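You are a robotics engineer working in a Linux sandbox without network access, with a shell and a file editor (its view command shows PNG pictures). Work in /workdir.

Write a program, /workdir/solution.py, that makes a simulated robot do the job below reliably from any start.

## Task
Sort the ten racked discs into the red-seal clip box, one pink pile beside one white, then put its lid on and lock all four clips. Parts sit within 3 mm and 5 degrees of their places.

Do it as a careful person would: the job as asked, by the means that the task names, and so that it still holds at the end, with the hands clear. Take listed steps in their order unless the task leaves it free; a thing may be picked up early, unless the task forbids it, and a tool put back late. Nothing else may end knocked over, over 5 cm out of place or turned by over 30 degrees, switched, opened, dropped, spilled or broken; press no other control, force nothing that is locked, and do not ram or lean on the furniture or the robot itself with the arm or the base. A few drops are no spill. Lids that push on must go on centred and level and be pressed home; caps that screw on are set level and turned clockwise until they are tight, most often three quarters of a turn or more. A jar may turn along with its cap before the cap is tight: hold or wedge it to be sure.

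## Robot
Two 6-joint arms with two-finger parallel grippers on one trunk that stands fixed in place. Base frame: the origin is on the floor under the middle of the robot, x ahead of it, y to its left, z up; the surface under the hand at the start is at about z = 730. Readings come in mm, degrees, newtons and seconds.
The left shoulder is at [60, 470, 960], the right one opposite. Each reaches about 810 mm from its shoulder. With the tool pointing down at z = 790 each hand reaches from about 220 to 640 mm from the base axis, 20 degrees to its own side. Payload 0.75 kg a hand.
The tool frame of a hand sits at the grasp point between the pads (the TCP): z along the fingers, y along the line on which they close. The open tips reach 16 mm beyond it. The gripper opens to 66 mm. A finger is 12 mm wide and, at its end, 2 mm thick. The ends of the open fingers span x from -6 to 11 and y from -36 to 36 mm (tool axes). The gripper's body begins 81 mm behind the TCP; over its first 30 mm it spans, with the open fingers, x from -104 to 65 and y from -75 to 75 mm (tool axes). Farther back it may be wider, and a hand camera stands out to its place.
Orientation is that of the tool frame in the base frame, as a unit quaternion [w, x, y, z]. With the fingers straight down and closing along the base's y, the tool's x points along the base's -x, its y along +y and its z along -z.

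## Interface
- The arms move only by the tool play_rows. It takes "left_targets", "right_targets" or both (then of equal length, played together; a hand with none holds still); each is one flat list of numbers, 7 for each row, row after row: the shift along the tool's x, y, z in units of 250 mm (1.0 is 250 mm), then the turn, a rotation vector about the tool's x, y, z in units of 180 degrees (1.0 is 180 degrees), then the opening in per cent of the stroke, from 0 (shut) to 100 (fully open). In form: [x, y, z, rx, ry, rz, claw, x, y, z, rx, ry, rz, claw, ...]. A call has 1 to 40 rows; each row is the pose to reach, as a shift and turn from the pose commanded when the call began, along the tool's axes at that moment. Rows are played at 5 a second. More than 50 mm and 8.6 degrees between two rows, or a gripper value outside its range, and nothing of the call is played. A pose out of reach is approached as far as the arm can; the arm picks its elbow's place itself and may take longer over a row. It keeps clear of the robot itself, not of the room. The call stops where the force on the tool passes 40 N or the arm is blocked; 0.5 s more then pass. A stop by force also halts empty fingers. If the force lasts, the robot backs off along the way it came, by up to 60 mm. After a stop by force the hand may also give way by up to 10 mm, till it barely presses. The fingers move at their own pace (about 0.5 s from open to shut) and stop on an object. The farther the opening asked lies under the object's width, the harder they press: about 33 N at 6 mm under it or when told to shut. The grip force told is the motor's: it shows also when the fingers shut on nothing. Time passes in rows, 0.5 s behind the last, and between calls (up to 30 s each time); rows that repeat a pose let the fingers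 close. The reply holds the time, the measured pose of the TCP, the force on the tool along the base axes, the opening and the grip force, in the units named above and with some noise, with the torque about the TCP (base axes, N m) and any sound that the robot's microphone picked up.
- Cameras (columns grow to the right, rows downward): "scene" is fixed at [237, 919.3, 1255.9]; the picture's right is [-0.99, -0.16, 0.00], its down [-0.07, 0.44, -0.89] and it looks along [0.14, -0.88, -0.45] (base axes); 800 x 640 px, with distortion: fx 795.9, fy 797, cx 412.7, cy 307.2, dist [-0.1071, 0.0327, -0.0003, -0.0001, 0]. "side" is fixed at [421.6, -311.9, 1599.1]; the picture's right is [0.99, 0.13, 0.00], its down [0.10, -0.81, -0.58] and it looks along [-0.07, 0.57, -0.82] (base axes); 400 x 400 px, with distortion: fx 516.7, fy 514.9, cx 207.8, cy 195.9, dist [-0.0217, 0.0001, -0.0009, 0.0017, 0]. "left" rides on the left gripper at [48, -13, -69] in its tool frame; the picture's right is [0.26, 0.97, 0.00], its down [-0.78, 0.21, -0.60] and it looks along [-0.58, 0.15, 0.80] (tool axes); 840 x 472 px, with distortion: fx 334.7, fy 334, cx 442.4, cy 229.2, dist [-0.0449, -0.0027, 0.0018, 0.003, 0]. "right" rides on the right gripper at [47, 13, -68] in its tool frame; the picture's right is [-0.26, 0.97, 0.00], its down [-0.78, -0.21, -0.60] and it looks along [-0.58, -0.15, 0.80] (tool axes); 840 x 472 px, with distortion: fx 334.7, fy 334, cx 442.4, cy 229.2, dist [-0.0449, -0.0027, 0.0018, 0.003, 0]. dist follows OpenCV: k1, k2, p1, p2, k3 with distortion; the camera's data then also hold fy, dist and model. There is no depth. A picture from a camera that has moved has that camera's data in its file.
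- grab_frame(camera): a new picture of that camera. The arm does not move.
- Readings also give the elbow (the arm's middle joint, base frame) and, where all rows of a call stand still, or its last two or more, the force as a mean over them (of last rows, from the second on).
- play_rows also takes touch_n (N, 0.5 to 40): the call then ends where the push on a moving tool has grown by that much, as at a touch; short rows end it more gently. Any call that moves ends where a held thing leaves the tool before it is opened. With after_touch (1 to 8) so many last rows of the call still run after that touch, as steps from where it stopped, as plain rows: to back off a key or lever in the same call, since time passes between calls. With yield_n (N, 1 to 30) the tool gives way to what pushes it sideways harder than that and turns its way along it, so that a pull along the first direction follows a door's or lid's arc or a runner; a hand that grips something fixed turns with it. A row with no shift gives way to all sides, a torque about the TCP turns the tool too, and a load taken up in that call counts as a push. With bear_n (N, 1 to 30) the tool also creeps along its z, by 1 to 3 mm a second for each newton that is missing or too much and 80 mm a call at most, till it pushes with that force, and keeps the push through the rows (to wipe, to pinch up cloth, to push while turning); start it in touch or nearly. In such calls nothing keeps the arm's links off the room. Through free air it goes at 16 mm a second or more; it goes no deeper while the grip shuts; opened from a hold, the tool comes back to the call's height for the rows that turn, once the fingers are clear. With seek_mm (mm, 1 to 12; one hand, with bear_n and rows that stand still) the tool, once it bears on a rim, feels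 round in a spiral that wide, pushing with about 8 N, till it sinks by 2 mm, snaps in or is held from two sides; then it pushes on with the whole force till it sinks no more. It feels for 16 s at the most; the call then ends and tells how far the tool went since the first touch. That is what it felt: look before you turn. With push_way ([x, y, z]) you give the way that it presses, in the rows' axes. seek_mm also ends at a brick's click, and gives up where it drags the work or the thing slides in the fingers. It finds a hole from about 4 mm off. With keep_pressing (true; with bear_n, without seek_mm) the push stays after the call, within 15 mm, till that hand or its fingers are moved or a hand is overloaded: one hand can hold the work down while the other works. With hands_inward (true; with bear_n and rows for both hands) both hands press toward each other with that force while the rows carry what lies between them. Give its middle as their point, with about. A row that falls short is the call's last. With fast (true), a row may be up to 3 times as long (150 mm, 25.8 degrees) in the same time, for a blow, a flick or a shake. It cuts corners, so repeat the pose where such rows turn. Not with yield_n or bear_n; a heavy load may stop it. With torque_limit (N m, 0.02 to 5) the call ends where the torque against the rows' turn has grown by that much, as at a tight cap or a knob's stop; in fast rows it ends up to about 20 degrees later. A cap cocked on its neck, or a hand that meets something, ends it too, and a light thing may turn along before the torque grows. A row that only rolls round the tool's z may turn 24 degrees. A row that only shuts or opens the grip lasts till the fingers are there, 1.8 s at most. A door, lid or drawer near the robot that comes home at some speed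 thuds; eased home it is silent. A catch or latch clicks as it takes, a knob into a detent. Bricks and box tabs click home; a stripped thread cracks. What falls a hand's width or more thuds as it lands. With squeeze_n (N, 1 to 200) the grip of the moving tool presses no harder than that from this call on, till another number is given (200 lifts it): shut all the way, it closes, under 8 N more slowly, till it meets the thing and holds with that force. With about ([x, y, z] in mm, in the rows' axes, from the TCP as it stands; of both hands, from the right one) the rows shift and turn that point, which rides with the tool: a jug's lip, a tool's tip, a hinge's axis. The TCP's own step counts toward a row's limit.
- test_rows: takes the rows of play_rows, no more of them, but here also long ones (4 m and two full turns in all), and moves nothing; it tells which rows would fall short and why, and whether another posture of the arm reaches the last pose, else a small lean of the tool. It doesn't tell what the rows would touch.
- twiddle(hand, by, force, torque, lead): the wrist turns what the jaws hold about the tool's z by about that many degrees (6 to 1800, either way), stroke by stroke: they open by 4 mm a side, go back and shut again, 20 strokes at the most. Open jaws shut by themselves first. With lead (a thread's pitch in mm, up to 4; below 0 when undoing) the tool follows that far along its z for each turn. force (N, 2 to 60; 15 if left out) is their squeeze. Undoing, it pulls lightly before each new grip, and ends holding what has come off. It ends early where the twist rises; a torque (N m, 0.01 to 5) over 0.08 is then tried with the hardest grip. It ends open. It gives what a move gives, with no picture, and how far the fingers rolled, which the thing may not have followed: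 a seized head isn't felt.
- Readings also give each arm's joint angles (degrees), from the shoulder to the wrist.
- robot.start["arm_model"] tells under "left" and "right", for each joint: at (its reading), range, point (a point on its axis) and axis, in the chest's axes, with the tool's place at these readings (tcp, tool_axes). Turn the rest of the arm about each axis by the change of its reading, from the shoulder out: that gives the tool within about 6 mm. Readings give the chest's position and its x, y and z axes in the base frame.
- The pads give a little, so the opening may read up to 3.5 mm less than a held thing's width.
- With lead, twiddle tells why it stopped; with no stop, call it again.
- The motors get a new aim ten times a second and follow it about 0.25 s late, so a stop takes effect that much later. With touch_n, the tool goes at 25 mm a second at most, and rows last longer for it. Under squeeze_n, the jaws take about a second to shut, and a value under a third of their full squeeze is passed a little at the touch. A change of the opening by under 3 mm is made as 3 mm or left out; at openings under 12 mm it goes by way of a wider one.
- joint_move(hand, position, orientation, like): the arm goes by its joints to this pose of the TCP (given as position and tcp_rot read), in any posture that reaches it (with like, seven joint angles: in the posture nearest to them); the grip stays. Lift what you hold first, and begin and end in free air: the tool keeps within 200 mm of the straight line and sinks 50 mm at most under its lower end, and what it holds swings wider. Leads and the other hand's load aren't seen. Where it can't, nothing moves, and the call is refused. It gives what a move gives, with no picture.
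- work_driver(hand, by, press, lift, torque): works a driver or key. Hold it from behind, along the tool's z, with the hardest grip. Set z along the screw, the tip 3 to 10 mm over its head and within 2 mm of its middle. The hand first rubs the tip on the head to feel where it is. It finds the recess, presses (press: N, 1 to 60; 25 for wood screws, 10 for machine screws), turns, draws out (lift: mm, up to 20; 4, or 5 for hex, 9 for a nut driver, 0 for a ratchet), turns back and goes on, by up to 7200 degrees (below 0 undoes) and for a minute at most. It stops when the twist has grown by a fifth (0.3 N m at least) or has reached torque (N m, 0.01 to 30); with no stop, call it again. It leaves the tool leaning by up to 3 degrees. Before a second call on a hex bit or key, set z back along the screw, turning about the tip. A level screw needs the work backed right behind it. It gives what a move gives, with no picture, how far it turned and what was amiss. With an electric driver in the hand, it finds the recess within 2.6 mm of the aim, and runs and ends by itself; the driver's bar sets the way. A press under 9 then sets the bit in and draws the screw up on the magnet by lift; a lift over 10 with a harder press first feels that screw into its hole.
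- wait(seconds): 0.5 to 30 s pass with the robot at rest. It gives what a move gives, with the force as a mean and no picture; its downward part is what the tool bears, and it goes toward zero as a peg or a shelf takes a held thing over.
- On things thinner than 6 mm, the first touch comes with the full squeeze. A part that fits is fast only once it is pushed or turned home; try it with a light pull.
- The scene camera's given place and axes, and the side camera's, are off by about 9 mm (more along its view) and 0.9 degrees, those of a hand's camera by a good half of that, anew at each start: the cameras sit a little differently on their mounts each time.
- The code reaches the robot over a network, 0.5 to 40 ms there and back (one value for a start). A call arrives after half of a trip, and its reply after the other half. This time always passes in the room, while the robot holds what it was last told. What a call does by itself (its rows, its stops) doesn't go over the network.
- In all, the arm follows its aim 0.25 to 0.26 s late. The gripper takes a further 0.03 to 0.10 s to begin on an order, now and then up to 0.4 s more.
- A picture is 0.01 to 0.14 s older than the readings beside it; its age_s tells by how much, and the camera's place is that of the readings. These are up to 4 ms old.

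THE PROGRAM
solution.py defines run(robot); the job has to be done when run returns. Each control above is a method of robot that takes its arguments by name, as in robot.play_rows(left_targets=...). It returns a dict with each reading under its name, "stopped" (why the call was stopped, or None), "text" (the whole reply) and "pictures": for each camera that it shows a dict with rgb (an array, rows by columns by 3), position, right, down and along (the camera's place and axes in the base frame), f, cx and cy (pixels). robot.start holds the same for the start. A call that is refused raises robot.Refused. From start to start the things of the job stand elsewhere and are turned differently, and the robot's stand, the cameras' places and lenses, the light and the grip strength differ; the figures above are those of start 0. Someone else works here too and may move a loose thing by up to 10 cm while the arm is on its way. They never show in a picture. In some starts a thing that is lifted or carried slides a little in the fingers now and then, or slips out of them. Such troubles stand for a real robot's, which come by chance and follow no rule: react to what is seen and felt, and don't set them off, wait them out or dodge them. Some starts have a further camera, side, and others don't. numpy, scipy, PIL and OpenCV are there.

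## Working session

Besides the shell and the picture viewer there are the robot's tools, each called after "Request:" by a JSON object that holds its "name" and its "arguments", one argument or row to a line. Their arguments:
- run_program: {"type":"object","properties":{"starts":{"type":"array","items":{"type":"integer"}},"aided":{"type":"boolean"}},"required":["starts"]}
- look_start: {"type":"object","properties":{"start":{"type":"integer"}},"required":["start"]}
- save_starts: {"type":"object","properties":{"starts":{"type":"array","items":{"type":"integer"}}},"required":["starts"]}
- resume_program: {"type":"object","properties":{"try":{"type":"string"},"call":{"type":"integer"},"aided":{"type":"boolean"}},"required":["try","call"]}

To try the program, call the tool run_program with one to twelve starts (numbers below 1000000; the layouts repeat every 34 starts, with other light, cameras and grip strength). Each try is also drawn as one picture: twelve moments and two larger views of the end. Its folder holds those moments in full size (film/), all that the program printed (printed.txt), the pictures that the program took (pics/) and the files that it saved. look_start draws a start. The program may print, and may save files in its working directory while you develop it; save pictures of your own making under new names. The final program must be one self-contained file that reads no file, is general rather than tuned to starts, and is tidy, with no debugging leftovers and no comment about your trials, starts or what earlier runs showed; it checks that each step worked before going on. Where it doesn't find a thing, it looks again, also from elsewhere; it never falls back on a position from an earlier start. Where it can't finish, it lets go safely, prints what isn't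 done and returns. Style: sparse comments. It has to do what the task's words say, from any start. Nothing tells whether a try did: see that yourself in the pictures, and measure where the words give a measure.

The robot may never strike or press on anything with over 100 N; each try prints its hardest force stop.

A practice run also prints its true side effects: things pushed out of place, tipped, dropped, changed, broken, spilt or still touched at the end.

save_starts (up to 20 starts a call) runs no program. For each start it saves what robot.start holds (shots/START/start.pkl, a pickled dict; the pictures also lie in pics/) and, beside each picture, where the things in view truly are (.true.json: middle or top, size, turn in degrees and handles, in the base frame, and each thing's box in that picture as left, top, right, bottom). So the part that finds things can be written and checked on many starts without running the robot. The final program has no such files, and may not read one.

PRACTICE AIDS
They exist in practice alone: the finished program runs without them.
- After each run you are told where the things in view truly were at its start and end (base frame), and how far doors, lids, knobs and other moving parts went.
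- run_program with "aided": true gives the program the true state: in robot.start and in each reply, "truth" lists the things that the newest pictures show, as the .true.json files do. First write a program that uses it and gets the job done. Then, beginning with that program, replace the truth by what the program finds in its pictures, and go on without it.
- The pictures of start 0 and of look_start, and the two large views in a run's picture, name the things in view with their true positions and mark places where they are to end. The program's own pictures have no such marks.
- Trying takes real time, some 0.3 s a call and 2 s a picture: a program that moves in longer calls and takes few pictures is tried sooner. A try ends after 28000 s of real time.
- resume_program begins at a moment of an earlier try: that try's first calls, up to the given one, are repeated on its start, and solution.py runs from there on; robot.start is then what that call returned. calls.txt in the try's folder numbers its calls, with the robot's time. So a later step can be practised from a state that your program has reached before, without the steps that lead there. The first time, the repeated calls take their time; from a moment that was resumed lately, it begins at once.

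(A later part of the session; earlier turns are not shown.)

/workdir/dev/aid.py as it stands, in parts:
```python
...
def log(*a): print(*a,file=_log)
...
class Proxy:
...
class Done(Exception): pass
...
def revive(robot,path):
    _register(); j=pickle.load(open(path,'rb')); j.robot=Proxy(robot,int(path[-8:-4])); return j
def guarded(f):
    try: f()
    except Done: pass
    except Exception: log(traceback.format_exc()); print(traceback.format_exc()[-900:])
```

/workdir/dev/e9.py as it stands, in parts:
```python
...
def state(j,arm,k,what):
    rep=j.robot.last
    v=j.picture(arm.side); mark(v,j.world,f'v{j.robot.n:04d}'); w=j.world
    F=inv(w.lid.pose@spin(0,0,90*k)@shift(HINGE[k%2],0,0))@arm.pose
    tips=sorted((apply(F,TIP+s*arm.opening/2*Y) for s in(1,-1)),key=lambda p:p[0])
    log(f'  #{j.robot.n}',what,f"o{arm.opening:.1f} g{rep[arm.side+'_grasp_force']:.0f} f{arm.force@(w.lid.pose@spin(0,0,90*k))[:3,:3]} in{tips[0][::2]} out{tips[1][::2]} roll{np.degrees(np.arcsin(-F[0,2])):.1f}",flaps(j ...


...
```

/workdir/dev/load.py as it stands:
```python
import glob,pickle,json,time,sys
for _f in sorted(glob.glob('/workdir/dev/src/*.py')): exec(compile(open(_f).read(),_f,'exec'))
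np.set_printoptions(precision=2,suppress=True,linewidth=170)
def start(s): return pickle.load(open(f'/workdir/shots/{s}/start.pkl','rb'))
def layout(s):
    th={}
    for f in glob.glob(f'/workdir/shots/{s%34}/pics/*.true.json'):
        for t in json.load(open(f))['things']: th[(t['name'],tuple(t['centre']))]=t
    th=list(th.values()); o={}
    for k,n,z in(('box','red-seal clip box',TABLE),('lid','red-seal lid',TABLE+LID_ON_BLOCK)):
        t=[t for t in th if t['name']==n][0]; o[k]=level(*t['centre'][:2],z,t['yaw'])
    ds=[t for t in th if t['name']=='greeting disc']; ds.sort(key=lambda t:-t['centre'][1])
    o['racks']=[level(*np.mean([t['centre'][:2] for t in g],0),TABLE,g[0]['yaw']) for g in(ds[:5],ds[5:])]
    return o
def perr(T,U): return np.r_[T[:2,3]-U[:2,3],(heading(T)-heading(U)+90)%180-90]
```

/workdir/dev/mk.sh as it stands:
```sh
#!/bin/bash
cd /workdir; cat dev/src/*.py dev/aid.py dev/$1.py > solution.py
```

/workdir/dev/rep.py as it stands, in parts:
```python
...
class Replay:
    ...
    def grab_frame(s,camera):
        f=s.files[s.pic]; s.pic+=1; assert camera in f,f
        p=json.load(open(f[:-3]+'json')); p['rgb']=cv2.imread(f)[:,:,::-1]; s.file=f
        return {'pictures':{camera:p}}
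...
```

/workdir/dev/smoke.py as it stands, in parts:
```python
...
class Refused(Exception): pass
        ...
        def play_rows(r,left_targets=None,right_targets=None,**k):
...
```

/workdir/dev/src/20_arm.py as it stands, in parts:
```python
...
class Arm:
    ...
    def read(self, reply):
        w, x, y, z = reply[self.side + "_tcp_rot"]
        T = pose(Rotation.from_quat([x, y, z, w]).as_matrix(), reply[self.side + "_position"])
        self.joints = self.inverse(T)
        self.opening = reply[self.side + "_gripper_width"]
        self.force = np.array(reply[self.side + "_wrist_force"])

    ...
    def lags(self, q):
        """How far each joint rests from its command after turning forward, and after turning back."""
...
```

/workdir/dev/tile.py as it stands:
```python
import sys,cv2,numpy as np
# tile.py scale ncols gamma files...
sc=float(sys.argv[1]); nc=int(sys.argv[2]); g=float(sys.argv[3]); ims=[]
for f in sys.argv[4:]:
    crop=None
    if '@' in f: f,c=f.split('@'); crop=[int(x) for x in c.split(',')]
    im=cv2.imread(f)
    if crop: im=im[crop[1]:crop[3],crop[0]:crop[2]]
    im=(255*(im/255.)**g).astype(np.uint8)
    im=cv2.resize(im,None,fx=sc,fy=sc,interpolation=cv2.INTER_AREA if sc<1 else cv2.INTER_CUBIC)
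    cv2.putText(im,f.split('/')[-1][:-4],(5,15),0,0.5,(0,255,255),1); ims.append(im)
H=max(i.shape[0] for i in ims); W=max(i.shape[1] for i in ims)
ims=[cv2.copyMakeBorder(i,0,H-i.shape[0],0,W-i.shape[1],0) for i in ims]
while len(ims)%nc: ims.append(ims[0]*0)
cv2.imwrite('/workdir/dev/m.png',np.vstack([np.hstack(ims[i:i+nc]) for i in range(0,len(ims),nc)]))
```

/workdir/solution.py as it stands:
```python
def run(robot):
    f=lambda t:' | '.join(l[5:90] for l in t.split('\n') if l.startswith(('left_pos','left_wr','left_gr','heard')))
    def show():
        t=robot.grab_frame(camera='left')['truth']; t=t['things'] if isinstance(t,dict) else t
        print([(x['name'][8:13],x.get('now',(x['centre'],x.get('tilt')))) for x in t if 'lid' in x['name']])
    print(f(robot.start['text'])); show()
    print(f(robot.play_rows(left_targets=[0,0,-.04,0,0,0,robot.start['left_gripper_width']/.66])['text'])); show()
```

```bash
cd /workdir; cat dev/e9.py dev/e8.py dev/aid.py dev/full.py; cat dev/t_flaps.py dev/lg.sh dev/sub.py
```

```text
def flaps(j): return ' '.join(f"{t['name'][8:11]}{t['now']:.1f}" for t in j.robot.things if 'dot' in t['name'])
def state(j,arm,k,what):
    rep=j.robot.last
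    v=j.picture(arm.side); mark(v,j.world,f'v{j.robot.n:04d}'); w=j.world
    F=inv(w.lid.pose@spin(0,0,90*k)@shift(HINGE[k%2],0,0))@arm.pose
    tips=sorted((apply(F,TIP+s*arm.opening/2*Y) for s in(1,-1)),key=lambda p:p[0])
    log(f'  #{j.robot.n}',what,f"o{arm.opening:.1f} g{rep[arm.side+'_grasp_force']:.0f} f{arm.force@(w.lid.pose@spin(0,0,90*k))[:3,:3]} in{tips[0][::2]} out{tips[1][::2]} roll{np.degrees(np.arcsin(-F[0,2])):.1f}",flaps(j),[(t['centre'],t['tilt']) for t in j.robot.things if t['name'].startswith('red-seal')])


class E(Dbg):
    def take(s,reply): s.robot.last=reply; super().take(reply)
def attempt(s,arm,k,plan,steps):
    world=s.world; outward=(world.lid.pose@spin(0,0,90*k))[:3,0]; log('attempt',k,plan)
    G,o=straddle(k,(12,-11),*plan)
    def goal(height=45): return up(height)@world.lid.pose@G
    s.arrive(arm,goal,world.lid,o); s.approach(arm,goal,(22,),[world.lid]); s.straight(arm,goal(0),step=4); c0=s.clicks
    for outer,press,push,asked in steps:
        T,w=straddle(k,outer,*plan)
        q=arm.aim(world.lid.pose@T); c=q-arm.lags(q).mean(0)+arm.lean(q,TIP,-press*Z-push*outward)
        try: s.send(arm,[(arm.command+c)/2,c,c],[w-asked]*3,pressing=True)
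        except Trouble as e: log(e)
        state(s,arm,k,f'{outer} {press} {push} {asked}')
        if s.clicks>c0: break
    q=arm.aim(goal(0)); s.send(arm,[q-arm.lags(q).mean(0)]*3,[o]*3,pressing=True); s.straight(arm,up(45)@arm.pose,step=9); world.doubt(world.lid,3*RESTING)
    return s.clicks>c0
def run(robot):
    j=revive(robot,'/workdir/runs/026_start5/s0096.pkl'); a=j.arms['left']
    def f():
        e=(1,-14.5)
        attempt(j,a,2,(-36,0,90,0),[((12,-11),13,0,0),((7,-13.5),13,1,0),((4,-14),13,2,0),(e,13,3,0),(e,13,3,3),(e,13,3,6),(e,18,3,6),(e,23,3,6),(e,28,3,6),(e,28,3,10),(e,28,3,14)])
        state(j,a,2,'end')
    guarded(f)
def lidtruth(j): return [(t['centre'],t['yaw'],t['tilt']) for t in j.robot.things if t['name'].startswith('red-seal')]
def snap(j,arm,what):
    v=j.picture(arm.side); mark(v,j.world,f'v{j.robot.n:04d}'); w=j.world
    log(f'  #{j.robot.n}',what,'tip in lid',apply(inv(w.lid.pose)@arm.pose,TIP),'lid in box',untwist(inv(w.box.pose)@w.lid.pose),f'o{arm.opening:.1f}',lidtruth(j))
class E(Dbg):
    skip=1
    def send(s,arm,c,o,**k):
        shut=list(o[:2])==[23,20]; opn=s.world.lid.parent is arm and o[0]==24
        if shut or opn: snap(s,arm,'before')
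        super().send(arm,c,o,**k)
        if shut or opn: snap(s,arm,'after')
    def next_step(s):
        r=s.world.racked; s.world.racked=[]
        try: return super().next_step()
        finally: s.world.racked=r
def run(robot):
    j=E(Proxy(robot)); j.stop_at=None; j.most=5; guarded(j.work)


import re,pickle,time,sys,types,os,traceback
np.set_printoptions(precision=1,suppress=True,linewidth=200)
_m=types.ModuleType('sol'); sys.modules['sol']=_m
def _register():
    for _n,_c in list(globals().items()):
        if isinstance(_c,type) and _c.__module__ in(__name__,'sol','builtins') and _n in('Arm','World','Thing','Disc','Job','Dbg','E','View','Trouble'):
            _c.__module__='sol'; setattr(_m,_n,_c)
_log=open('log.txt','w',buffering=1)
def log(*a): print(*a,file=_log)
def truth(rep):
    t=rep.get('truth',[]); return t['things'] if isinstance(t,dict) else t
class Proxy:
    def __init__(s,r,n=0): s._r=r; s.n=n; s.t=0; s.pic=0; s.reply=r.start; s.things=[]; s.known={re.sub(r'[-\d.]+','',l)[:25] for l in r.start['text'].split('\n')}
    def __getattr__(s,k):
        a=getattr(s._r,k)
        if k in('start','Refused'): return a
        def call(*x,**kw):
            s.n+=1; rep=a(*x,**kw); s.reply=rep; s.t=rep.get("time_s",s.t)
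            if k=='grab_frame': s.things=truth(rep); s.pic+=1
            extra=[l[:200] for l in rep['text'].split('\n') if 'heard' in l or re.sub(r'[-\d.]+','',l)[:25] not in s.known]
            s.known|={re.sub(r'[-\d.]+','',l)[:25] for l in extra}
            if extra or rep['stopped']: log(f'   #{s.n}',k,rep['stopped'],extra)
            return rep
        return call
def mark(view,world,name,seen=()):
    im=(255*(np.clip(view.rgb[:,:,::-1],0,255)/255.)**.7).astype(np.uint8).copy()
    for t in world.things:
        if t.local is None or not t.tracked: continue
        uv=view.pixels(apply(t.pose,world.outline(view,t).points))
        for p in uv[view.shows(uv)] if len(uv) else ():
            if abs(p).max()<2000: cv2.circle(im,(int(p[0]*16),int(p[1]*16)),12,(0,255,0) if t in seen else (0,0,255),-1,cv2.LINE_AA,4)
    cv2.imwrite(name+'.jpg',im,[1,88])
def perr(T,t): return np.r_[T[:2,3]-t['centre'][:2],(heading(T)-t['yaw']+90)%180-90]
class Done(Exception): pass
class Dbg(Job):
    def lid_misfit(s):
        m=super().lid_misfit(); log('  misfit',np.round(m,1),untwist(inv(s.world.box.pose)@s.world.lid.pose),[(t['centre'],t['yaw'],t['tilt']) for t in s.robot.things if t['name'].startswith('red-seal')]); return m
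    most=7; stop_at=None
    def names(s):
        w=s.world; return {w.racks[0]:'r0',w.racks[1]:'r1',w.box:'box',w.lid:'lid',w.disc:'disc',w.piles['pink']:'P',w.piles['white']:'W'}
    def save(s,name):
        r=s.robot; s.robot=None; v=s.__dict__.pop('view',None); s.pic=r.pic; s.truth=r.things; _register(); pickle.dump(s,open(name+'.pkl','wb')); s.robot=r; s.view=v
    def look(s,arm,*a,**k):
        s.save(f'l{s.robot.n+1:04d}')
        b=arm.pose; t=time.process_time(); seen=super().look(arm,*a,**k); t=time.process_time()-t; s.report(arm,b,seen,t); return seen
    def report(s,arm,b,seen,t):
        w=s.world; n=s.robot.n; mark(s.view,w,f'v{n:04d}',seen); N=s.names()
        o=f'  #{n} {arm.side[0]} t{t:.1f} o{arm.opening:.1f} corr{arm.pose[:3,3]-b[:3,3]} '+' '.join(f"{'' if x in seen else '!'}{N[x]}:{x.count}/{x.visible}" for x in w.things if x.local is not None and x.tracked and (x.visible>=10 or x in seen))
        for x,nm in((w.box,'red-seal clip box'),(w.lid,'red-seal lid')):
            for tr in s.robot.things:
                if tr['name']==nm and x.local is not None and x in seen: o+=f' E{N[x]}{perr(x.pose,tr)}'
        if isinstance(w.disc.parent,Arm): o+=f' held{untwist(w.disc.local)[:4]}'
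        B=s.true_box()
        if isinstance(w.disc.parent,Arm) and B is not None and norm(w.disc.pose[:2,3]-B[:2,3])<100:
            e=(inv(w.box.pose)@w.disc.pose)[:3,3]; ds=[apply(inv(B),t['centre']) for t in s.robot.things if t['name']=='greeting disc']
            if ds: o+=f' inbox{e} err{e-min(ds,key=lambda d:norm(d-e))}'
        if isinstance(w.lid.parent,Arm): o+=f' heldlid{w.lid.local[:3,3]} tilt{np.degrees(w.lid.pose[2,:2])}'
        log(o)
    def next_step(s):
        f=super().next_step()
        if f is None: return None
        if f.__name__==s.stop_at: s.save(f's{s.robot.n:04d}'); log('stop',s.robot.n); raise Done()
        def step():
            r=s.robot; s.save(f's{r.n:04d}')
            w=s.world
            log(f'== #{r.n} {f.__name__} t={r.t:.0f} wall={w.wall:.0f}',' '.join(f'{d.red/max(d.weight,1):.2f}' for d in w.racked+[w.current]*bool(w.current)))
            try: f()
            except Trouble as e:
                log('TROUBLE',e); s.nt=getattr(s,'nt',0)+1
                if s.nt>=s.most: raise Done()
                raise
            s.after(f.__name__)
        return step
    def true_box(s):
        B=[t for t in s.robot.things if t['name']=='red-seal clip box']
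        if not B or s.world.box.local is None: return None
        B=level(*B[0]['centre'][:2],TABLE,B[0]['yaw'])
        return B@spin(0,0,180) if B[:,0]@s.world.box.pose[:,0]<0 else B
    def plan_lay(s,arm,colour,held):
        b=super().plan_lay(arm,colour,held)
        if s.world.disc.parent is arm: log('  plan',colour,b)
        return b
    def after(s,name):
        w=s.world; B=s.true_box()
        if name=='lay_disc' and B is not None:
            ds=[(apply(inv(B),t['centre']),t['tilt']) for t in s.robot.things if t['name']=='greeting disc']
            log('  true piles',' '.join(f'{p}'+('' if t in(0,180) else f'T{t}') for p,t in sorted(ds,key=lambda d:(d[0][0]>0,d[0][2])) if abs(p[0])<75 and abs(p[1])<50))
        if name=='lay_disc': log('  est piles',[p.local[:2,3] for p in w.piles.values() if p.local is not None])
def revive(robot,path):
    _register(); j=pickle.load(open(path,'rb')); j.robot=Proxy(robot,int(path[-8:-4])); return j
def guarded(f):
    try: f()
    except Done: pass
    except Exception: log(traceback.format_exc()); print(traceback.format_exc()[-900:])
def run(robot):
    guarded(Dbg(Proxy(robot)).work)
exec(open('/workdir/dev/rep.py').read())
for run in sys.argv[1:]:
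    print('--',run); ev=[]
    for f in sorted(glob.glob(folder(run)+'/s[0-9]*.pkl')):
        n=int(f[-8:-4]); j=step(run,n)
        if j.lid_on and j.open_clips:
            c=sorted([(round(b[0]+4*(a is not j.last)+20*j.open_clips[k],1),a.side[0],k,b[1]) for a in j.arms.values() for k in j.open_clips for b in [j.plan_clip(a,k)] if b])
            ev.append((n,f'step {c[:1]}'))
    L=looks(run); old=None
    for a,n in zip(L,L[1:]):
        j,_=at(run,n)
        if j.lid_on:
            o=' '.join(sorted(f"{t['name'][8:11]}{t['now']:.0f}" for t in j.truth if 'dot' in t['name']))+str([(t['centre'],t['yaw'],t['tilt']) for t in j.truth if t['name']=='red-seal lid']).replace('.0','')
            if o!=old: ev.append((a,'   '+o))
            old=o
    for n,e in sorted(ev): print(n,e)
#!/bin/bash
# lg.sh RUN_start FROM_PATTERN [lines]
awk "/$2/{f=1} f" /workdir/runs/$1/log.txt | grep -v "mean force\|joints allow" | sed -E 's/ (r0|r1|!r0|!r1|P|W|!P|!W):[0-9]+\/[0-9]+//g; s/ t[0-9.]+ / /; s/corr\[[^]]*\]//; s/ E(box|lid)\[[^]]*\]//g; s/\.0([],)])/\1/g; s/  +/ /g; s/wall=.*//' | cut -c1-${4:-200} | head -${3:-24}
def sub(p,*pairs):
    import glob
    p=glob.glob('/workdir/dev/src/'+p+'*')[0] if p[0].isdigit() else '/workdir/dev/'+p
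    s=open(p).read()
    for a,b in pairs:
        assert a in s,(p,a)
        s=s.replace(a,b)
    open(p,'w').write(s)
def between(p,a,b,new):
    import glob
    p=glob.glob('/workdir/dev/src/'+p+'*')[0] if p[0].isdigit() else '/workdir/dev/'+p
    s=open(p).read(); i=s.index(a); j=s.index(b,i) if b else len(s)
    open(p,'w').write(s[:i]+new+s[j:])
```

```bash
cd /workdir; cat dev/rep.py; python3 dev/t_flaps.py 026_start32 026_start18 026_start5 2>&1 | cut -c1-150; ls runs | tail -12
```

```text
import os,tempfile
exec(open('/workdir/dev/load.py').read())
_d=os.getcwd(); os.chdir(tempfile.mkdtemp()); exec(open('/workdir/dev/aid.py').read()); os.chdir(_d); E=type('E',(Dbg,),{}); _register()
class Replay:
    def __init__(s,run,j): s.files=sorted((f for f in glob.glob(run+'/pics/*.png') if '/000_' not in f),key=lambda f:int(f.split('/')[-1].split('_')[0])); s.pic=j.pic; s.n=0; s.things=j.truth
    def grab_frame(s,camera):
        f=s.files[s.pic]; s.pic+=1; assert camera in f,f
        p=json.load(open(f[:-3]+'json')); p['rgb']=cv2.imread(f)[:,:,::-1]; s.file=f
        return {'pictures':{camera:p}}
def folder(run): return glob.glob(f'/workdir/runs/{run}' if '_' in str(run) else f'/workdir/runs/{run:03d}_*')[0]
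def at(run,n):
    run=folder(run); j=pickle.load(open(f'{run}/l{n:04d}.pkl','rb')); j.robot=Replay(run,j)
    side=j.robot.files[j.pic].split('_')[-1][:-4]
    return j,j.arms.get(side)
def step(run,n): return pickle.load(open(f'{folder(run)}/s{n:04d}.pkl','rb'))
def looks(run): return [int(f[-8:-4]) for f in sorted(glob.glob(f'{folder(run)}/l[0-9]*.pkl'))]
-- 026_start32
126    fou0 one0 thr0 two0[([288, 69, 792], -102, 0)]
126 step [(np.float64(1.8), 'l', 0, (-36, 0, -90, 0))]
139 step [(np.float64(2.3), 'l', 0, (-36, 0, -90, 0))]
141    fou0 one0 thr0 two90[([279, 70, 792], -103, 0)]
143    fou0 thr0 two90[([279, 70, 792], -103, 0)]
151 step [(np.float64(2.6), 'l', 2, (-36, 0, 90, 0))]
153    fou0 one0 thr-15 two90[([275, 60, 792], -103, 0)]
157    fou0 one0 two90[([275, 60, 792], -103, 0)]
164 step [(np.float64(22.7), 'l', 0, (-36, 0, -90, 0))]
166    fou0 one90 thr-15 two90[([277, 61, 792], -102, 0)]
175 step []
176 step []
-- 026_start18
78    fou0 one0 thr0 two0[([401, 166, 792], 60, 0)]
78 step [(np.float64(1.6), 'l', 1, (-36, 0, 90, 0))]
91 step [(np.float64(1.9), 'l', 0, (-36, 0, 90, 0))]
93    fou90 one0 thr0 two0[([399, 167, 792], 60, 0)]
102 step [(np.float64(1.9), 'l', 2, (-36, 0, -90, 0))]
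104    fou90 one0 two0[([401, 170, 792], 61, 0)]
114 step [(np.float64(4.1), 'l', 3, (-48, 0, 90, 0))]
116    fou90 one90 thr90 two0[([395, 161, 792], 61, 0)]
-- 026_start5
75    fou0 one0 thr0 two0[([327, 112, 792], -124, 0)]
75 step [(np.float64(1.5), 'l', 3, (-36, 0, -90, 0))]
85 step [(np.float64(2.0), 'l', 0, (-36, 0, -90, 0))]
87    fou0 thr0 two90[([322, 116, 792], -126, 0)]
96 step [(np.float64(2.2), 'l', 2, (-36, 0, 90, 0))]
98    fou0 one0 two90[([315, 109, 792], -126, 0)]
109 step [(np.float64(4.6), 'l', 1, (-48, 0, 90, 0))]
111    fou0 one14 thr-11 two-11[([306, 136, 792], -97, 0)]
112 step [(np.float64(3.5), 'l', 1, (-48, 0, 90, 0))]
122 step [(np.float64(22.5), 'l', 2, (-36, 0, 90, 0))]
124    fou90 one14 two-11[([318, 137, 792], -97, 0)]
025_start5
026_start13
026_start18
026_start3
026_start32
026_start5
026_start8
027_start5
028_start5
029_start3
030_start18
031_start32
```

```bash
cd /workdir; grep -n "FINGER_HULLS\b.*=\|^TIP" -A6 dev/src/10_vision.py dev/src/30_world.py | head -30; python3 - <<'E'
import json,glob
d=json.load(open(glob.glob('/workdir/shots/0/pics/*scene.true.json')[0]))
T=d['things'] if isinstance(d,dict) else d
for t in T:
    if 'disc' not in t['name']: print(json.dumps(t)[:420])
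E
```

```text
dev/src/10_vision.py:255:FINGER_HULLS = (np.array([(x, y, z) for x in (-2.5, 8.5) for y, z in ((-0.5, 17.5), (2.5, 17.5))]
dev/src/10_vision.py-256-                         + [(x, y, -21) for x in (-17, 16) for y in (3, 19)]),
dev/src/10_vision.py-257-                np.array([(x, y, z) for y in (4, 28) for x, z in
dev/src/10_vision.py-258-                          ((15, -21), (25, -33), (30, -44), (29, -54), (24, -62), (-30, -60), (-26, -46))]
dev/src/10_vision.py-259-                         + [(-17, 3, -21), (-17, 19, -21), (16, 3, -21), (16, 19, -21)], float))
dev/src/10_vision.py:260:TIP = np.array([2.9, 0.0, 16.6])
dev/src/10_vision.py-261-
dev/src/10_vision.py-262-
dev/src/10_vision.py-263-def finger_outline(opening):
dev/src/10_vision.py-264-    parts = []
dev/src/10_vision.py-265-    for (a, b, n, inward), sign in itertools.product(FINGER_LINES, (1, -1)):
dev/src/10_vision.py-266-        t, mirror = np.linspace(0, 1, n)[:, None], np.array([1, sign, 1])
{"name": "red-seal clip box", "centre": [394.0, 158.0, 760.0], "size": [159.0, 104.0, 60.0], "yaw": -133.0, "tilt": 0, "foot_top_z": [730.0, 790.0], "box": [310, 341, 470, 461]}
{"name": "red-seal lid", "centre": [564.0, 180.0, 776.0], "size": [165.0, 110.0, 10.0], "yaw": -96.0, "tilt": 0, "foot_top_z": [771.0, 781.0], "box": [165, 342, 310, 435]}
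{"name": "red lid one-dot clip", "centre": [554.0, 88.0, 780.0], "handles": [[553.0, 80.0, 780.0]], "moves": "turns", "axis": [0.99, -0.11, 0.0], "pivot": [555.0, 98.0, 779.0], "now": 0.0, "shut_open": [90.0, 0.0], "box": [252, 338, 296, 351]}
{"name": "red lid four-dot clip", "centre": [500.0, 187.0, 780.0], "handles": [[492.0, 188.0, 780.0]], "moves": "turns", "axis": [-0.11, -0.99, 0.0], "pivot": [510.0, 186.0, 779.0], "now": 0.0, "shut_open": [90.0, 0.0], "box": [264, 365, 311, 415]}
```

```bash
cd /workdir; cat > dev/e10.py <<'E'
exec(open('/workdir/dev/e9.py').read().split('class E(')[0])
class E(Dbg):
    def take(s,reply): s.robot.last=reply; super().take(reply)
    def plan_clip(s,arm,k):
        b=super().plan_clip(arm,k)
        if b: s.k=k; s.plan=b[1]
        return b
    def send(s,arm,c,o,pressing=False,**kw):
        if pressing and len(c)==3:
            k=s.k; state(s,arm,k,'pressed'); s.robot.grab_frame(camera='scene')
            w=arm.asked
            q=arm.joints; free=q-arm.lags(q).mean(0)
            for i in range(1,6):
                super().send(arm,[arm.command]*1,[arm.opening+3.2],True); state(s,arm,k,'open')
            raise Done()
        super().send(arm,c,o,pressing,**kw)
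def run(robot):
    j=revive(robot,'/workdir/runs/026_start18/s0114.pkl'); guarded(j.lock_clip)
E
python3 - <<'E'
s=open('/workdir/dev/e10.py').read()
h=open('/workdir/dev/e9.py').read().split('class E(')[0]
open('/workdir/dev/clipaid.py','w').write(h)
open('/workdir/dev/e10.py','w').write(s.split('\n',1)[1])
open('/workdir/dev/mk.sh','w').write('#!/bin/bash\ncd /workdir; cat dev/src/*.py dev/aid.py dev/clipaid.py dev/$1.py > solution.py\n')
E
dev/mk.sh e10; cat runs/030_start18/log.txt | cut -c1-260 | tail -8; sed -n 114,124p runs/026_start18/calls.txt | cut -c1-150
```

```text
114 184.0 s play_rows
115 188.8 s play_rows
116 188.9 s grab_frame
117 190.3 s play_rows
118 190.3 s grab_frame
119 192.3 s play_rows
120 196.2 s play_rows
121 197.9 s play_rows
122 199.7 s play_rows
123 204.8 s play_rowscat: runs/030_start18/log.txt: No such file or directory
```

Request:
{"name": "resume_program", "arguments": {
  "try": "026_start18",
  "call": 114,
  "aided": true
}}

```text
start 18: the program ran to its end; ended at 210 s after 20 calls; force stops 0; side effects: none; picture: runs/032_start18/film.png
truly, at the start (base frame, mm): red-seal clip box middle [400.0, 172.0, 760.0], turned 60.0 degrees; greeting disc middle [344.0, 351.0, 775.0], turned -94.0 degrees; greeting disc middle [380.0, 349.0, 775.0], turned -94.0 degrees; greeting disc middle [416.0, 347.0, 775.0], turned -94.0 degrees; greeting disc middle [452.0, 344.0, 775.0], turned -94.0 degrees; greeting disc middle [488.0, 342.0, 775.0], turned -94.0 degrees; greeting disc middle [371.0, -83.0, 775.0], turned -116.0 degrees; greeting disc middle [403.0, -98.0, 775.0], turned -116.0 degrees; greeting disc middle [436.0, -114.0, 775.0], turned -116.0 degrees; greeting disc middle [468.0, -130.0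, 775.0], turned -116.0 degrees; greeting disc middle [500.0, -146.0, 775.0], turned -116.0 degrees; red-seal lid middle [585.0, 112.0, 776.0], turned -88.0 degrees; disc rack middle [436.0, -114.0, 744.0], turned -116.0 degrees; red lid four-dot clip middle [520.0, 110.0, 780.0], turned to 0.0 degrees (shut 90.0, open 0.0); disc rack middle [416.0, 347.0, 744.0], turned -94.0 degrees; red lid one-dot clip middle [588.0, 20.0, 780.0], turned to 0.0 degrees (shut 90.0, open 0.0)
truly, at the end (base frame, mm): red-seal clip box middle [401.0, 158.0, 760.0], turned 60.0 degrees; greeting disc middle [344.0, 351.0, 775.0], turned -94.0 degrees; greeting disc middle [380.0, 349.0, 775.0], turned -94.0 degrees; greeting disc middle [416.0, 347.0, 775.0], turned -94.0 degrees; greeting disc middle [452.0, 344.0, 775.0], turned -94.0 degrees; greeting disc middle [488.0, 342.0, 775.0], turned -94.0 degrees; greeting disc middle [371.0, -83.0, 775.0], turned -116.0 degrees; greeting disc middle [403.0, -98.0, 775.0], turned -116.0 degrees; greeting disc middle [436.0, -114.0, 775.0], turned -116.0 degrees; greeting disc middle [468.0, -130.0, 775.0], turned -116.0 degrees; greeting disc middle [500.0, -146.0, 775.0], turned -116.0 degrees; red-seal lid middle [402.0, 157.0, 792.0], turned 61.0 degrees; red lid two-dot clip middle [354.0, 184.0, 785.0], turned to 90.0 degrees (shut 90.0, open 0.0); red lid three-dot clip middle [361.0, 85.0, 785.0], turned to 90.0 degrees (shut 90.0, open 0.0); red lid one-dot clip middle [442.0, 229.0, 785.0], turned to 90.0 degrees (shut 90.0, open 0.0); red lid four-dot clip middle [450.0, 130.0, 785.0], turned to 90.0 degrees (shut 90.0, open 0.0)
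truly, parts that move: red lid four-dot clip turns from 90 (shut) to 0 (open) degrees: 0 at the start, 0 to 90 on the way, 90 at the end; red lid one-dot clip turns from 90 (shut) to 0 (open) degrees: 0 at the start, 0 to 90 on the way, 90 at the end; red lid three-dot clip turns from 90 (shut) to 0 (open) degrees: 0 at the start, 0 to 90 on the way, 90 at the end; red lid two-dot clip turns from 90 (shut) to 0 (open) degrees: 0 at the start, 0 to 90 on the way, 90 at the end
```

```bash
cd /workdir; cat runs/032_start18/log.txt | cut -c1-260 | tail -12; ls runs/032_start18/ runs/032_start18/pics | head -60 | tr '\n' ' '
```

```text
   #115 play_rows None ['left_mean force: [9.32, -8.42, -3.87]', 'right_mean force: [-0.17, 0.14, 0.11]']
   #116 grab_frame None ['taken']
  #116 l t0.1 o60.5 corr[-0.3  0.8 -0.3] r1:34/34 lid:103/103 Elid[ 6.3  3.2 -0.2]
  #119 l t0.1 o60.5 corr[-0.1 -0.1 -0. ] r1:31/31 lid:92/92 Elid[ 6.   2.9 -0.2]
   #122 play_rows None ['heard: click']
  #123 pressed o47.7 g19 f[ 2.1  1.4 14.2] in[-47.7  -1.1] out[ -1.5 -13. ] roll14.5 two90.0 thr90.0 fou90.0 one90.0 [([398.0, 160.0, 760.0], 0), ([398.0, 159.0, 792.0], 0)]
  #126 open o50.8 g0 f[-1.8  1.4  0.7] in[-49.5  -0. ] out[ -0.3 -12.8] roll14.6 two90.0 thr90.0 one90.0 fou90.0 [([401.0, 158.0, 760.0], 0), ([402.0, 157.0, 792.0], 0)]
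  #128 open o53.9 g0 f[ 4.3 -0.8  0.9] in[-50.2  -0.1] out[  2.  -13.4] roll14.4 two90.0 thr90.0 one90.0 fou90.0 [([401.0, 158.0, 760.0], 0), ([402.0, 157.0, 792.0], 0)]
  #130 open o56.7 g0 f[-4.3  1.8 -0.8] in[-51.9   0.3] out[  3.  -13.8] roll14.5 two90.0 thr90.0 one90.0 fou90.0 [([401.0, 158.0, 760.0], 0), ([402.0, 157.0, 792.0], 0)]
  #132 open o59.8 g0 f[ 1.   0.6 -0.1] in[-53.3   0.6] out[  4.6 -14.3] roll14.5 two90.0 thr90.0 one90.0 fou90.0 [([401.0, 158.0, 760.0], 0), ([402.0, 157.0, 792.0], 0)]
  #134 open o62.9 g0 f[-1.6 -1.2 -0.6] in[-55.    1.3] out[  5.8 -14.6] roll14.6 two90.0 thr90.0 one90.0 fou90.0 [([401.0, 158.0, 760.0], 0), ([402.0, 157.0, 792.0], 0)]
runs/032_start18/: calls.txt film film.png l0116.pkl l0119.pkl log.txt pics printed.txt solution.py v0116.jpg v0119.jpg v0123.jpg v0126.jpg v0128.jpg v0130.jpg v0132.jpg v0134.jpg  runs/032_start18/pics: 140_left.json 140_left.png 144_left.json 144_left.png 149_left.json 149_left.png 150_scene.json 150_scene.png 152_left.json 152_left.png 154_left.json 154_left.png 156_left.json 156_left.png 158_left.json 158_left.png 160_left.json 160_left.png 
```

```bash
cd /workdir; cat > dev/e11.py <<'E'
def run(robot):
    r=Proxy(robot); side='left'
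    def st(what):
        rep=r.reply if what!='start' else robot.start
        o=rep[side+'_gripper_width']; g=rep[side+'_grasp_force']; f=rep[side+'_wrist_force']; p=rep[side+'_position']
        r.grab_frame(camera=side); a=r.things; r.grab_frame(camera='scene'); a=a+r.things
        log(what,o,g,f,p,sorted({f"{t['name'][8:11]}{t['now']:.1f}" for t in a if 'dot' in t['name']}),[(t['centre'],t['yaw'],t['tilt']) for t in r.things if t['name'].startswith('red-seal')])
        return o
    o=st('start')
    for i in range(4):
        r.play_rows(left_targets=[0,0,0,0,0,0,min(100,(o+3.3)/.66)]); o=st('open')
E
dev/mk.sh e11
```

```text
(no output)
```

Request:
{"name": "resume_program", "arguments": {
  "try": "026_start18",
  "call": 120,
  "aided": true
}}

```text
start 18: the program ran to its end; ended at 201 s after 14 calls; force stops 0; side effects: none; picture: runs/033_start18/film.png
truly, at the start (base frame, mm): red-seal clip box middle [400.0, 172.0, 760.0], turned 60.0 degrees; greeting disc middle [344.0, 351.0, 775.0], turned -94.0 degrees; greeting disc middle [380.0, 349.0, 775.0], turned -94.0 degrees; greeting disc middle [416.0, 347.0, 775.0], turned -94.0 degrees; greeting disc middle [452.0, 344.0, 775.0], turned -94.0 degrees; greeting disc middle [488.0, 342.0, 775.0], turned -94.0 degrees; greeting disc middle [371.0, -83.0, 775.0], turned -116.0 degrees; greeting disc middle [403.0, -98.0, 775.0], turned -116.0 degrees; greeting disc middle [436.0, -114.0, 775.0], turned -116.0 degrees; greeting disc middle [468.0, -130.0, 775.0], turned -116.0 degrees; greeting disc middle [500.0, -146.0, 775.0], turned -116.0 degrees; red-seal lid middle [585.0, 112.0, 776.0], turned -88.0 degrees; disc rack middle [436.0, -114.0, 744.0], turned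 -116.0 degrees; red lid four-dot clip middle [520.0, 110.0, 780.0], turned to 0.0 degrees (shut 90.0, open 0.0); disc rack middle [416.0, 347.0, 744.0], turned -94.0 degrees; red lid one-dot clip middle [588.0, 20.0, 780.0], turned to 0.0 degrees (shut 90.0, open 0.0)
truly, at the end (base frame, mm): red-seal clip box middle [403.0, 158.0, 760.0], turned 61.0 degrees; greeting disc middle [344.0, 351.0, 775.0], turned -94.0 degrees; greeting disc middle [380.0, 349.0, 775.0], turned -94.0 degrees; greeting disc middle [416.0, 347.0, 775.0], turned -94.0 degrees; greeting disc middle [452.0, 344.0, 775.0], turned -94.0 degrees; greeting disc middle [488.0, 342.0, 775.0], turned -94.0 degrees; greeting disc middle [371.0, -83.0, 775.0], turned -116.0 degrees; greeting disc middle [403.0, -98.0, 775.0], turned -116.0 degrees; greeting disc middle [436.0, -114.0, 775.0], turned -116.0 degrees; greeting disc middle [468.0, -130.0, 775.0], turned -116.0 degrees; greeting disc middle [500.0, -146.0, 775.0], turned -116.0 degrees; red-seal lid middle [403.0, 157.0, 792.0], turned 61.0 degrees; red lid two-dot clip middle [355.0, 184.0, 785.0], turned to 90.0 degrees (shut 90.0, open 0.0); red lid three-dot clip middle [363.0, 85.0, 785.0], turned to 90.0 degrees (shut 90.0, open 0.0); red lid one-dot clip middle [443.0, 229.0, 785.0], turned to 90.0 degrees (shut 90.0, open 0.0); red lid four-dot clip middle [451.0, 130.0, 785.0], turned to 90.0 degrees (shut 90.0, open 0.0)
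truly, parts that move: red lid four-dot clip turns from 90 (shut) to 0 (open) degrees: 0 at the start, 0 to 90 on the way, 90 at the end; red lid one-dot clip turns from 90 (shut) to 0 (open) degrees: 0 at the start, 0 to 90 on the way, 90 at the end; red lid two-dot clip turns from 90 (shut) to 0 (open) degrees: 0.1 at the start, 0.1 to 90 on the way, 90 at the end; red lid three-dot clip turns from 90 (shut) to 0 (open) degrees: 90 at the start, 90 to 90 on the way, 90 at the end
```

```bash
cd /workdir; cat runs/033_start18/log.txt | cut -c1-260 | tail -12; ls runs/033_start18/pics | grep png| tr '\n' ' '
```

```text
   #1 grab_frame None ['taken']
start 43.1 5.8 [-2.8, 2.2, 10.0] [366.8, 177.2, 803.4] ['fou90.0', 'one90.0', 'thr90.0', 'two90.0'] [([401.0, 158.0, 760.0], 61.0, 0), ([402.0, 158.0, 792.0], 61.0, 0)]
open 46.5 0.0 [0.3, -1.0, -0.6] [366.1, 176.7, 803.4] ['fou90.0', 'one90.0', 'thr90.0', 'two90.0'] [([403.0, 158.0, 760.0], 61.0, 0), ([403.0, 157.0, 792.0], 61.0, 0)]
open 49.6 0.0 [0.6, -0.8, -0.9] [366.6, 177.0, 803.4] ['fou90.0', 'one90.0', 'thr90.0', 'two90.0'] [([403.0, 158.0, 760.0], 61.0, 0), ([403.0, 157.0, 792.0], 61.0, 0)]
open 52.4 0.1 [0.4, -1.0, -0.9] [365.8, 176.7, 803.4] ['fou90.0', 'one90.0', 'thr90.0', 'two90.0'] [([403.0, 158.0, 760.0], 61.0, 0), ([403.0, 157.0, 792.0], 61.0, 0)]
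open 55.5 0.0 [-0.2, -0.1, -0.4] [366.8, 177.3, 803.5] ['fou90.0', 'one90.0', 'thr90.0', 'two90.0'] [([403.0, 158.0, 760.0], 61.0, 0), ([403.0, 157.0, 792.0], 61.0, 0)]
148_left.png 149_scene.png 151_left.png 152_scene.png 154_left.png 155_scene.png 157_left.png 158_scene.png 160_left.png 161_scene.png 
```

```bash
cd /workdir; python3 - <<'E'
s=open('/workdir/dev/e11.py').read()
s=s[:s.index("    for i in range(4)")]+"""    log(robot.start['text'])
    rep=r.play_rows(left_targets=[0,0,0,0,0,0,60.5/.66]*3); o=st('open'); log(rep['text'])
"""
open('/workdir/dev/e11.py','w').write(s)
E
dev/mk.sh e11
```

```text
(no output)
```

Request:
{"name": "resume_program", "arguments": {
  "try": "026_start18",
  "call": 120,
  "aided": true
}}

```text
start 18: the program ran to its end; ended at 198 s after 5 calls; force stops 0; side effects: none; picture: runs/034_start18/film.png
truly, at the start (base frame, mm): red-seal clip box middle [400.0, 172.0, 760.0], turned 60.0 degrees; greeting disc middle [344.0, 351.0, 775.0], turned -94.0 degrees; greeting disc middle [380.0, 349.0, 775.0], turned -94.0 degrees; greeting disc middle [416.0, 347.0, 775.0], turned -94.0 degrees; greeting disc middle [452.0, 344.0, 775.0], turned -94.0 degrees; greeting disc middle [488.0, 342.0, 775.0], turned -94.0 degrees; greeting disc middle [371.0, -83.0, 775.0], turned -116.0 degrees; greeting disc middle [403.0, -98.0, 775.0], turned -116.0 degrees; greeting disc middle [436.0, -114.0, 775.0], turned -116.0 degrees; greeting disc middle [468.0, -130.0, 775.0], turned -116.0 degrees; greeting disc middle [500.0, -146.0, 775.0], turned -116.0 degrees; red-seal lid middle [585.0, 112.0, 776.0], turned -88.0 degrees; disc rack middle [436.0, -114.0, 744.0], turned -116.0 degrees; red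 lid four-dot clip middle [520.0, 110.0, 780.0], turned to 0.0 degrees (shut 90.0, open 0.0); disc rack middle [416.0, 347.0, 744.0], turned -94.0 degrees; red lid one-dot clip middle [588.0, 20.0, 780.0], turned to 0.0 degrees (shut 90.0, open 0.0)
truly, at the end (base frame, mm): red-seal clip box middle [403.0, 158.0, 760.0], turned 61.0 degrees; greeting disc middle [344.0, 351.0, 775.0], turned -94.0 degrees; greeting disc middle [380.0, 349.0, 775.0], turned -94.0 degrees; greeting disc middle [416.0, 347.0, 775.0], turned -94.0 degrees; greeting disc middle [452.0, 344.0, 775.0], turned -94.0 degrees; greeting disc middle [488.0, 342.0, 775.0], turned -94.0 degrees; greeting disc middle [371.0, -83.0, 775.0], turned -116.0 degrees; greeting disc middle [403.0, -98.0, 775.0], turned -116.0 degrees; greeting disc middle [436.0, -114.0, 775.0], turned -116.0 degrees; greeting disc middle [468.0, -130.0, 775.0], turned -116.0 degrees; greeting disc middle [500.0, -146.0, 775.0], turned -116.0 degrees; red-seal lid middle [403.0, 157.0, 792.0], turned 61.0 degrees; red lid two-dot clip middle [355.0, 184.0, 785.0], turned to 90.0 degrees (shut 90.0, open 0.0); red lid three-dot clip middle [363.0, 85.0, 785.0], turned to 90.0 degrees (shut 90.0, open 0.0); red lid one-dot clip middle [443.0, 229.0, 785.0], turned to 90.0 degrees (shut 90.0, open 0.0); red lid four-dot clip middle [451.0, 130.0, 785.0], turned to 90.0 degrees (shut 90.0, open 0.0)
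truly, parts that move: red lid four-dot clip turns from 90 (shut) to 0 (open) degrees: 0 at the start, 0 to 90 on the way, 90 at the end; red lid one-dot clip turns from 90 (shut) to 0 (open) degrees: 0 at the start, 0 to 90 on the way, 90 at the end; red lid two-dot clip turns from 90 (shut) to 0 (open) degrees: 90 at the start, 90 to 90 on the way, 90 at the end; red lid three-dot clip turns from 90 (shut) to 0 (open) degrees: 90 at the start, 90 to 90 on the way, 90 at the end
```

```bash
cd /workdir; cat runs/034_start18/log.txt | grep -v "^right\|^chest"| cut -c1-260 | tail -42
```

```text
   #1 grab_frame None ['taken']
start 43.1 5.8 [-2.8, 2.2, 10.0] [366.8, 177.2, 803.4] ['fou90.0', 'one90.0', 'thr90.0', 'two90.0'] [([401.0, 158.0, 760.0], 61.0, 0), ([402.0, 158.0, 792.0], 61.0, 0)]
time_s: 196.2
left_position: [366.8, 177.2, 803.4]
left_tcp_rot: [0.104, 0.863, 0.49, 0.065]
left_wrist_force: [-2.8, 2.2, 10.0]
left_mean force: [-0.55, -0.66, 11.69]
left_torque: [-0.33, -0.26, 0.05]
left_gripper_width: 43.1
left_grasp_force: 5.8
left_joint angles: [45.6, 22.6, 0.0, 113.8, -8.3, 30.4, -68.7]
left_elbow: [179.1, 347.9, 1213.9]
left joints allow a turn about the tool's z of: [100.0, -240.0]
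heard: click
open 60.5 0.0 [0.3, -1.0, -0.6] [366.1, 176.7, 803.4] ['fou90.0', 'one90.0', 'thr90.0', 'two90.0'] [([403.0, 158.0, 760.0], 61.0, 0), ([403.0, 157.0, 792.0], 61.0, 0)]
time_s: 198.0
left_position: [366.1, 176.7, 803.4]
left_tcp_rot: [0.105, 0.864, 0.489, 0.064]
left_wrist_force: [0.3, -1.0, -0.6]
left_mean force: [0.55, -1.42, -0.6]
left_torque: [0.08, -0.06, -0.06]
left_gripper_width: 60.5
left_grasp_force: 0.0
left_joint angles: [45.7, 22.5, 0.0, 113.8, -8.1, 30.4, -68.7]
left_elbow: [179.1, 347.9, 1213.9]
left joints allow a turn about the tool's z of: [100.0, -240.0]
```

```bash
cd /workdir; cat runs/030_start18/printed.txt | cut -c1-200 | head -30; ls runs/030_start18 runs/030_start18/pics; cat runs/031_start32/log.txt runs/031_start32/printed.txt 2>/dev/null | cut -c1-220 | head -20
```

```text
position: [362.7, 178.8, 806.6] | wrist_force: [-7.4, 7.1, 2.6] | gripper_width: 60.5 | grasp_force: 0.0
[(' lid', ([426.0, 140.0, 792.0], 0)), ('two-d', 90.0), ('three', 90.0), ('one-d', 90.0), ('four-', -14.8)]
position: [360.0, 182.0, 807.2] | wrist_force: [2.3, -1.2, -7.7] | gripper_width: 60.5 | grasp_force: 0.0
[(' lid', ([424.0, 142.0, 792.0], 0)), ('two-d', 90.0), ('three', 90.0), ('one-d', 90.0), ('four-', -14.8)]
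runs/030_start18:
calls.txt
film
film.png
pics
printed.txt
solution.py

runs/030_start18/pics:
147_left.json
147_left.png
149_left.json
149_left.png
position: [293.8, 135.4, 800.0] | wrist_force: [2.0, 1.9, 14.3] | gripper_width: 32.9 | grasp_force: 6.6
[(' lid', ([278.0, 66.0, 792.0], 0)), ('three', 82.9), ('two-d', 90.0), ('four-', 0.1)]
position: [291.3, 137.8, 800.6] | wrist_force: [5.6, -7.2, -2.4] | gripper_width: 31.0 | grasp_force: 1.7
[(' lid', ([276.0, 67.0, 792.0], 0)), ('three', 83.0), ('two-d', 90.0), ('four-', 0.1)]
```

```bash
cd /workdir; python3 dev/tile.py 0.8 2 0.7 runs/034_start18/pics/148_left.png runs/030_start18/pics/147_left.png runs/034_start18/pics/149_scene.png@250,280,550,480 runs/030_start18/film/$(ls runs/030_start18/film | tail -1); ls runs/030_start18/film; tail -12 runs/030_start18/solution.py | cut -c1-250
```

```text
00_0s.png
01_12s.png
02_32s.png
03_47s.png
04_64s.png
05_75s.png
06_97s.png
07_109s.png
08_124s.png
09_143s.png
10_181s.png
11_199s.png
def run(robot):
    f=lambda t:' | '.join(l[5:90] for l in t.split('\n') if l.startswith(('left_pos','left_wr','left_gr','heard')))
    def show():
        t=robot.grab_frame(camera='left')['truth']; t=t['things'] if isinstance(t,dict) else t
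        print([(x['name'][8:13],x.get('now',(x['centre'],x.get('tilt')))) for x in t if 'lid' in x['name']])
    print(f(robot.start['text'])); show()
    print(f(robot.play_rows(left_targets=[0,0,-.04,0,0,0,robot.start['left_gripper_width']/.66])['text'])); show()[ WARN:0@0.011] global loadsave.cpp:275 findDecoder imread_('runs/034_start18/pics/148_left.png'): can't open/read file: check file path/integrity
Traceback (most recent call last):
  File "/workdir/dev/tile.py", line 9, in <module>
    im=(255*(im/255.)**g).astype(np.uint8)
             ~~^~~~~
TypeError: unsupported operand type(s) for /: 'NoneType' and 'float'
```

View /workdir/dev/m.png

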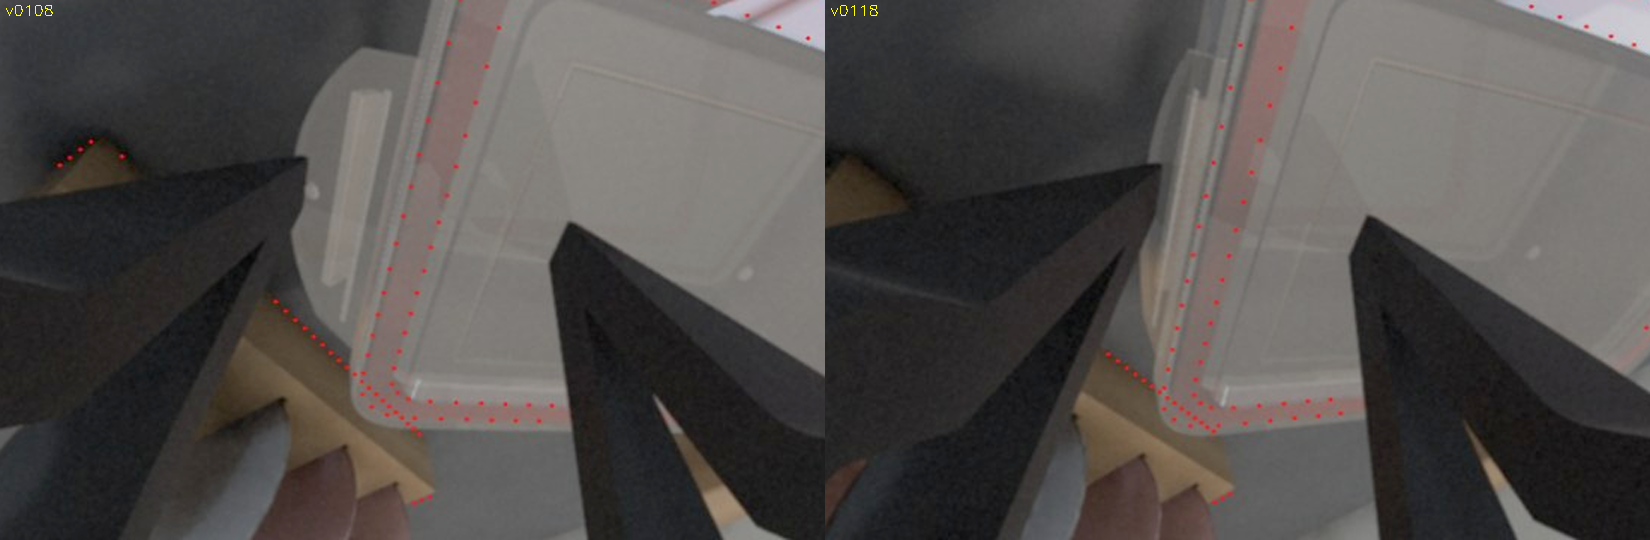

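```bash
cd /workdir; python3 dev/tile.py 0.8 2 0.7 $(ls runs/034_start18/pics/*left.png | head -1) runs/030_start18/pics/147_left.png
```

```text
(no output)
```

View /workdir/dev/m.png

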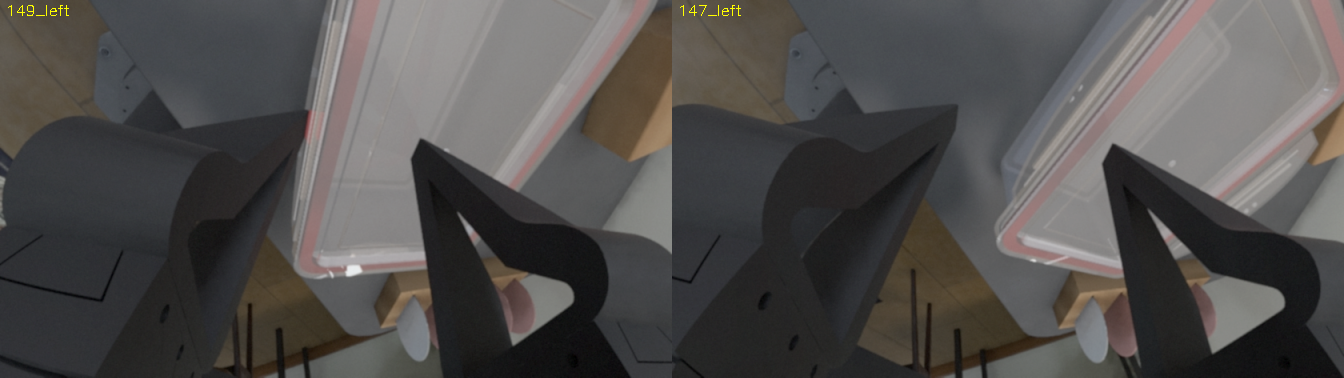

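```bash
cd /workdir; python3 - <<'E'
s=open('/workdir/dev/e11.py').read()
s=s[:s.index("    log(robot.start['text'])")]+"""    rep=r.play_rows(left_targets=[0,0,0,0,0,0,60.5/.66]*3); o=st('open')
    for d in (5,15,30,40):
        r.play_rows(left_targets=[0,0,-d/500,0,0,0,60.5/.66]+[0,0,-d/250,0,0,0,60.5/.66]*2); o=st('up')
"""
open('/workdir/dev/e11.py','w').write(s)
E
dev/mk.sh e11
```

```text
(no output)
```

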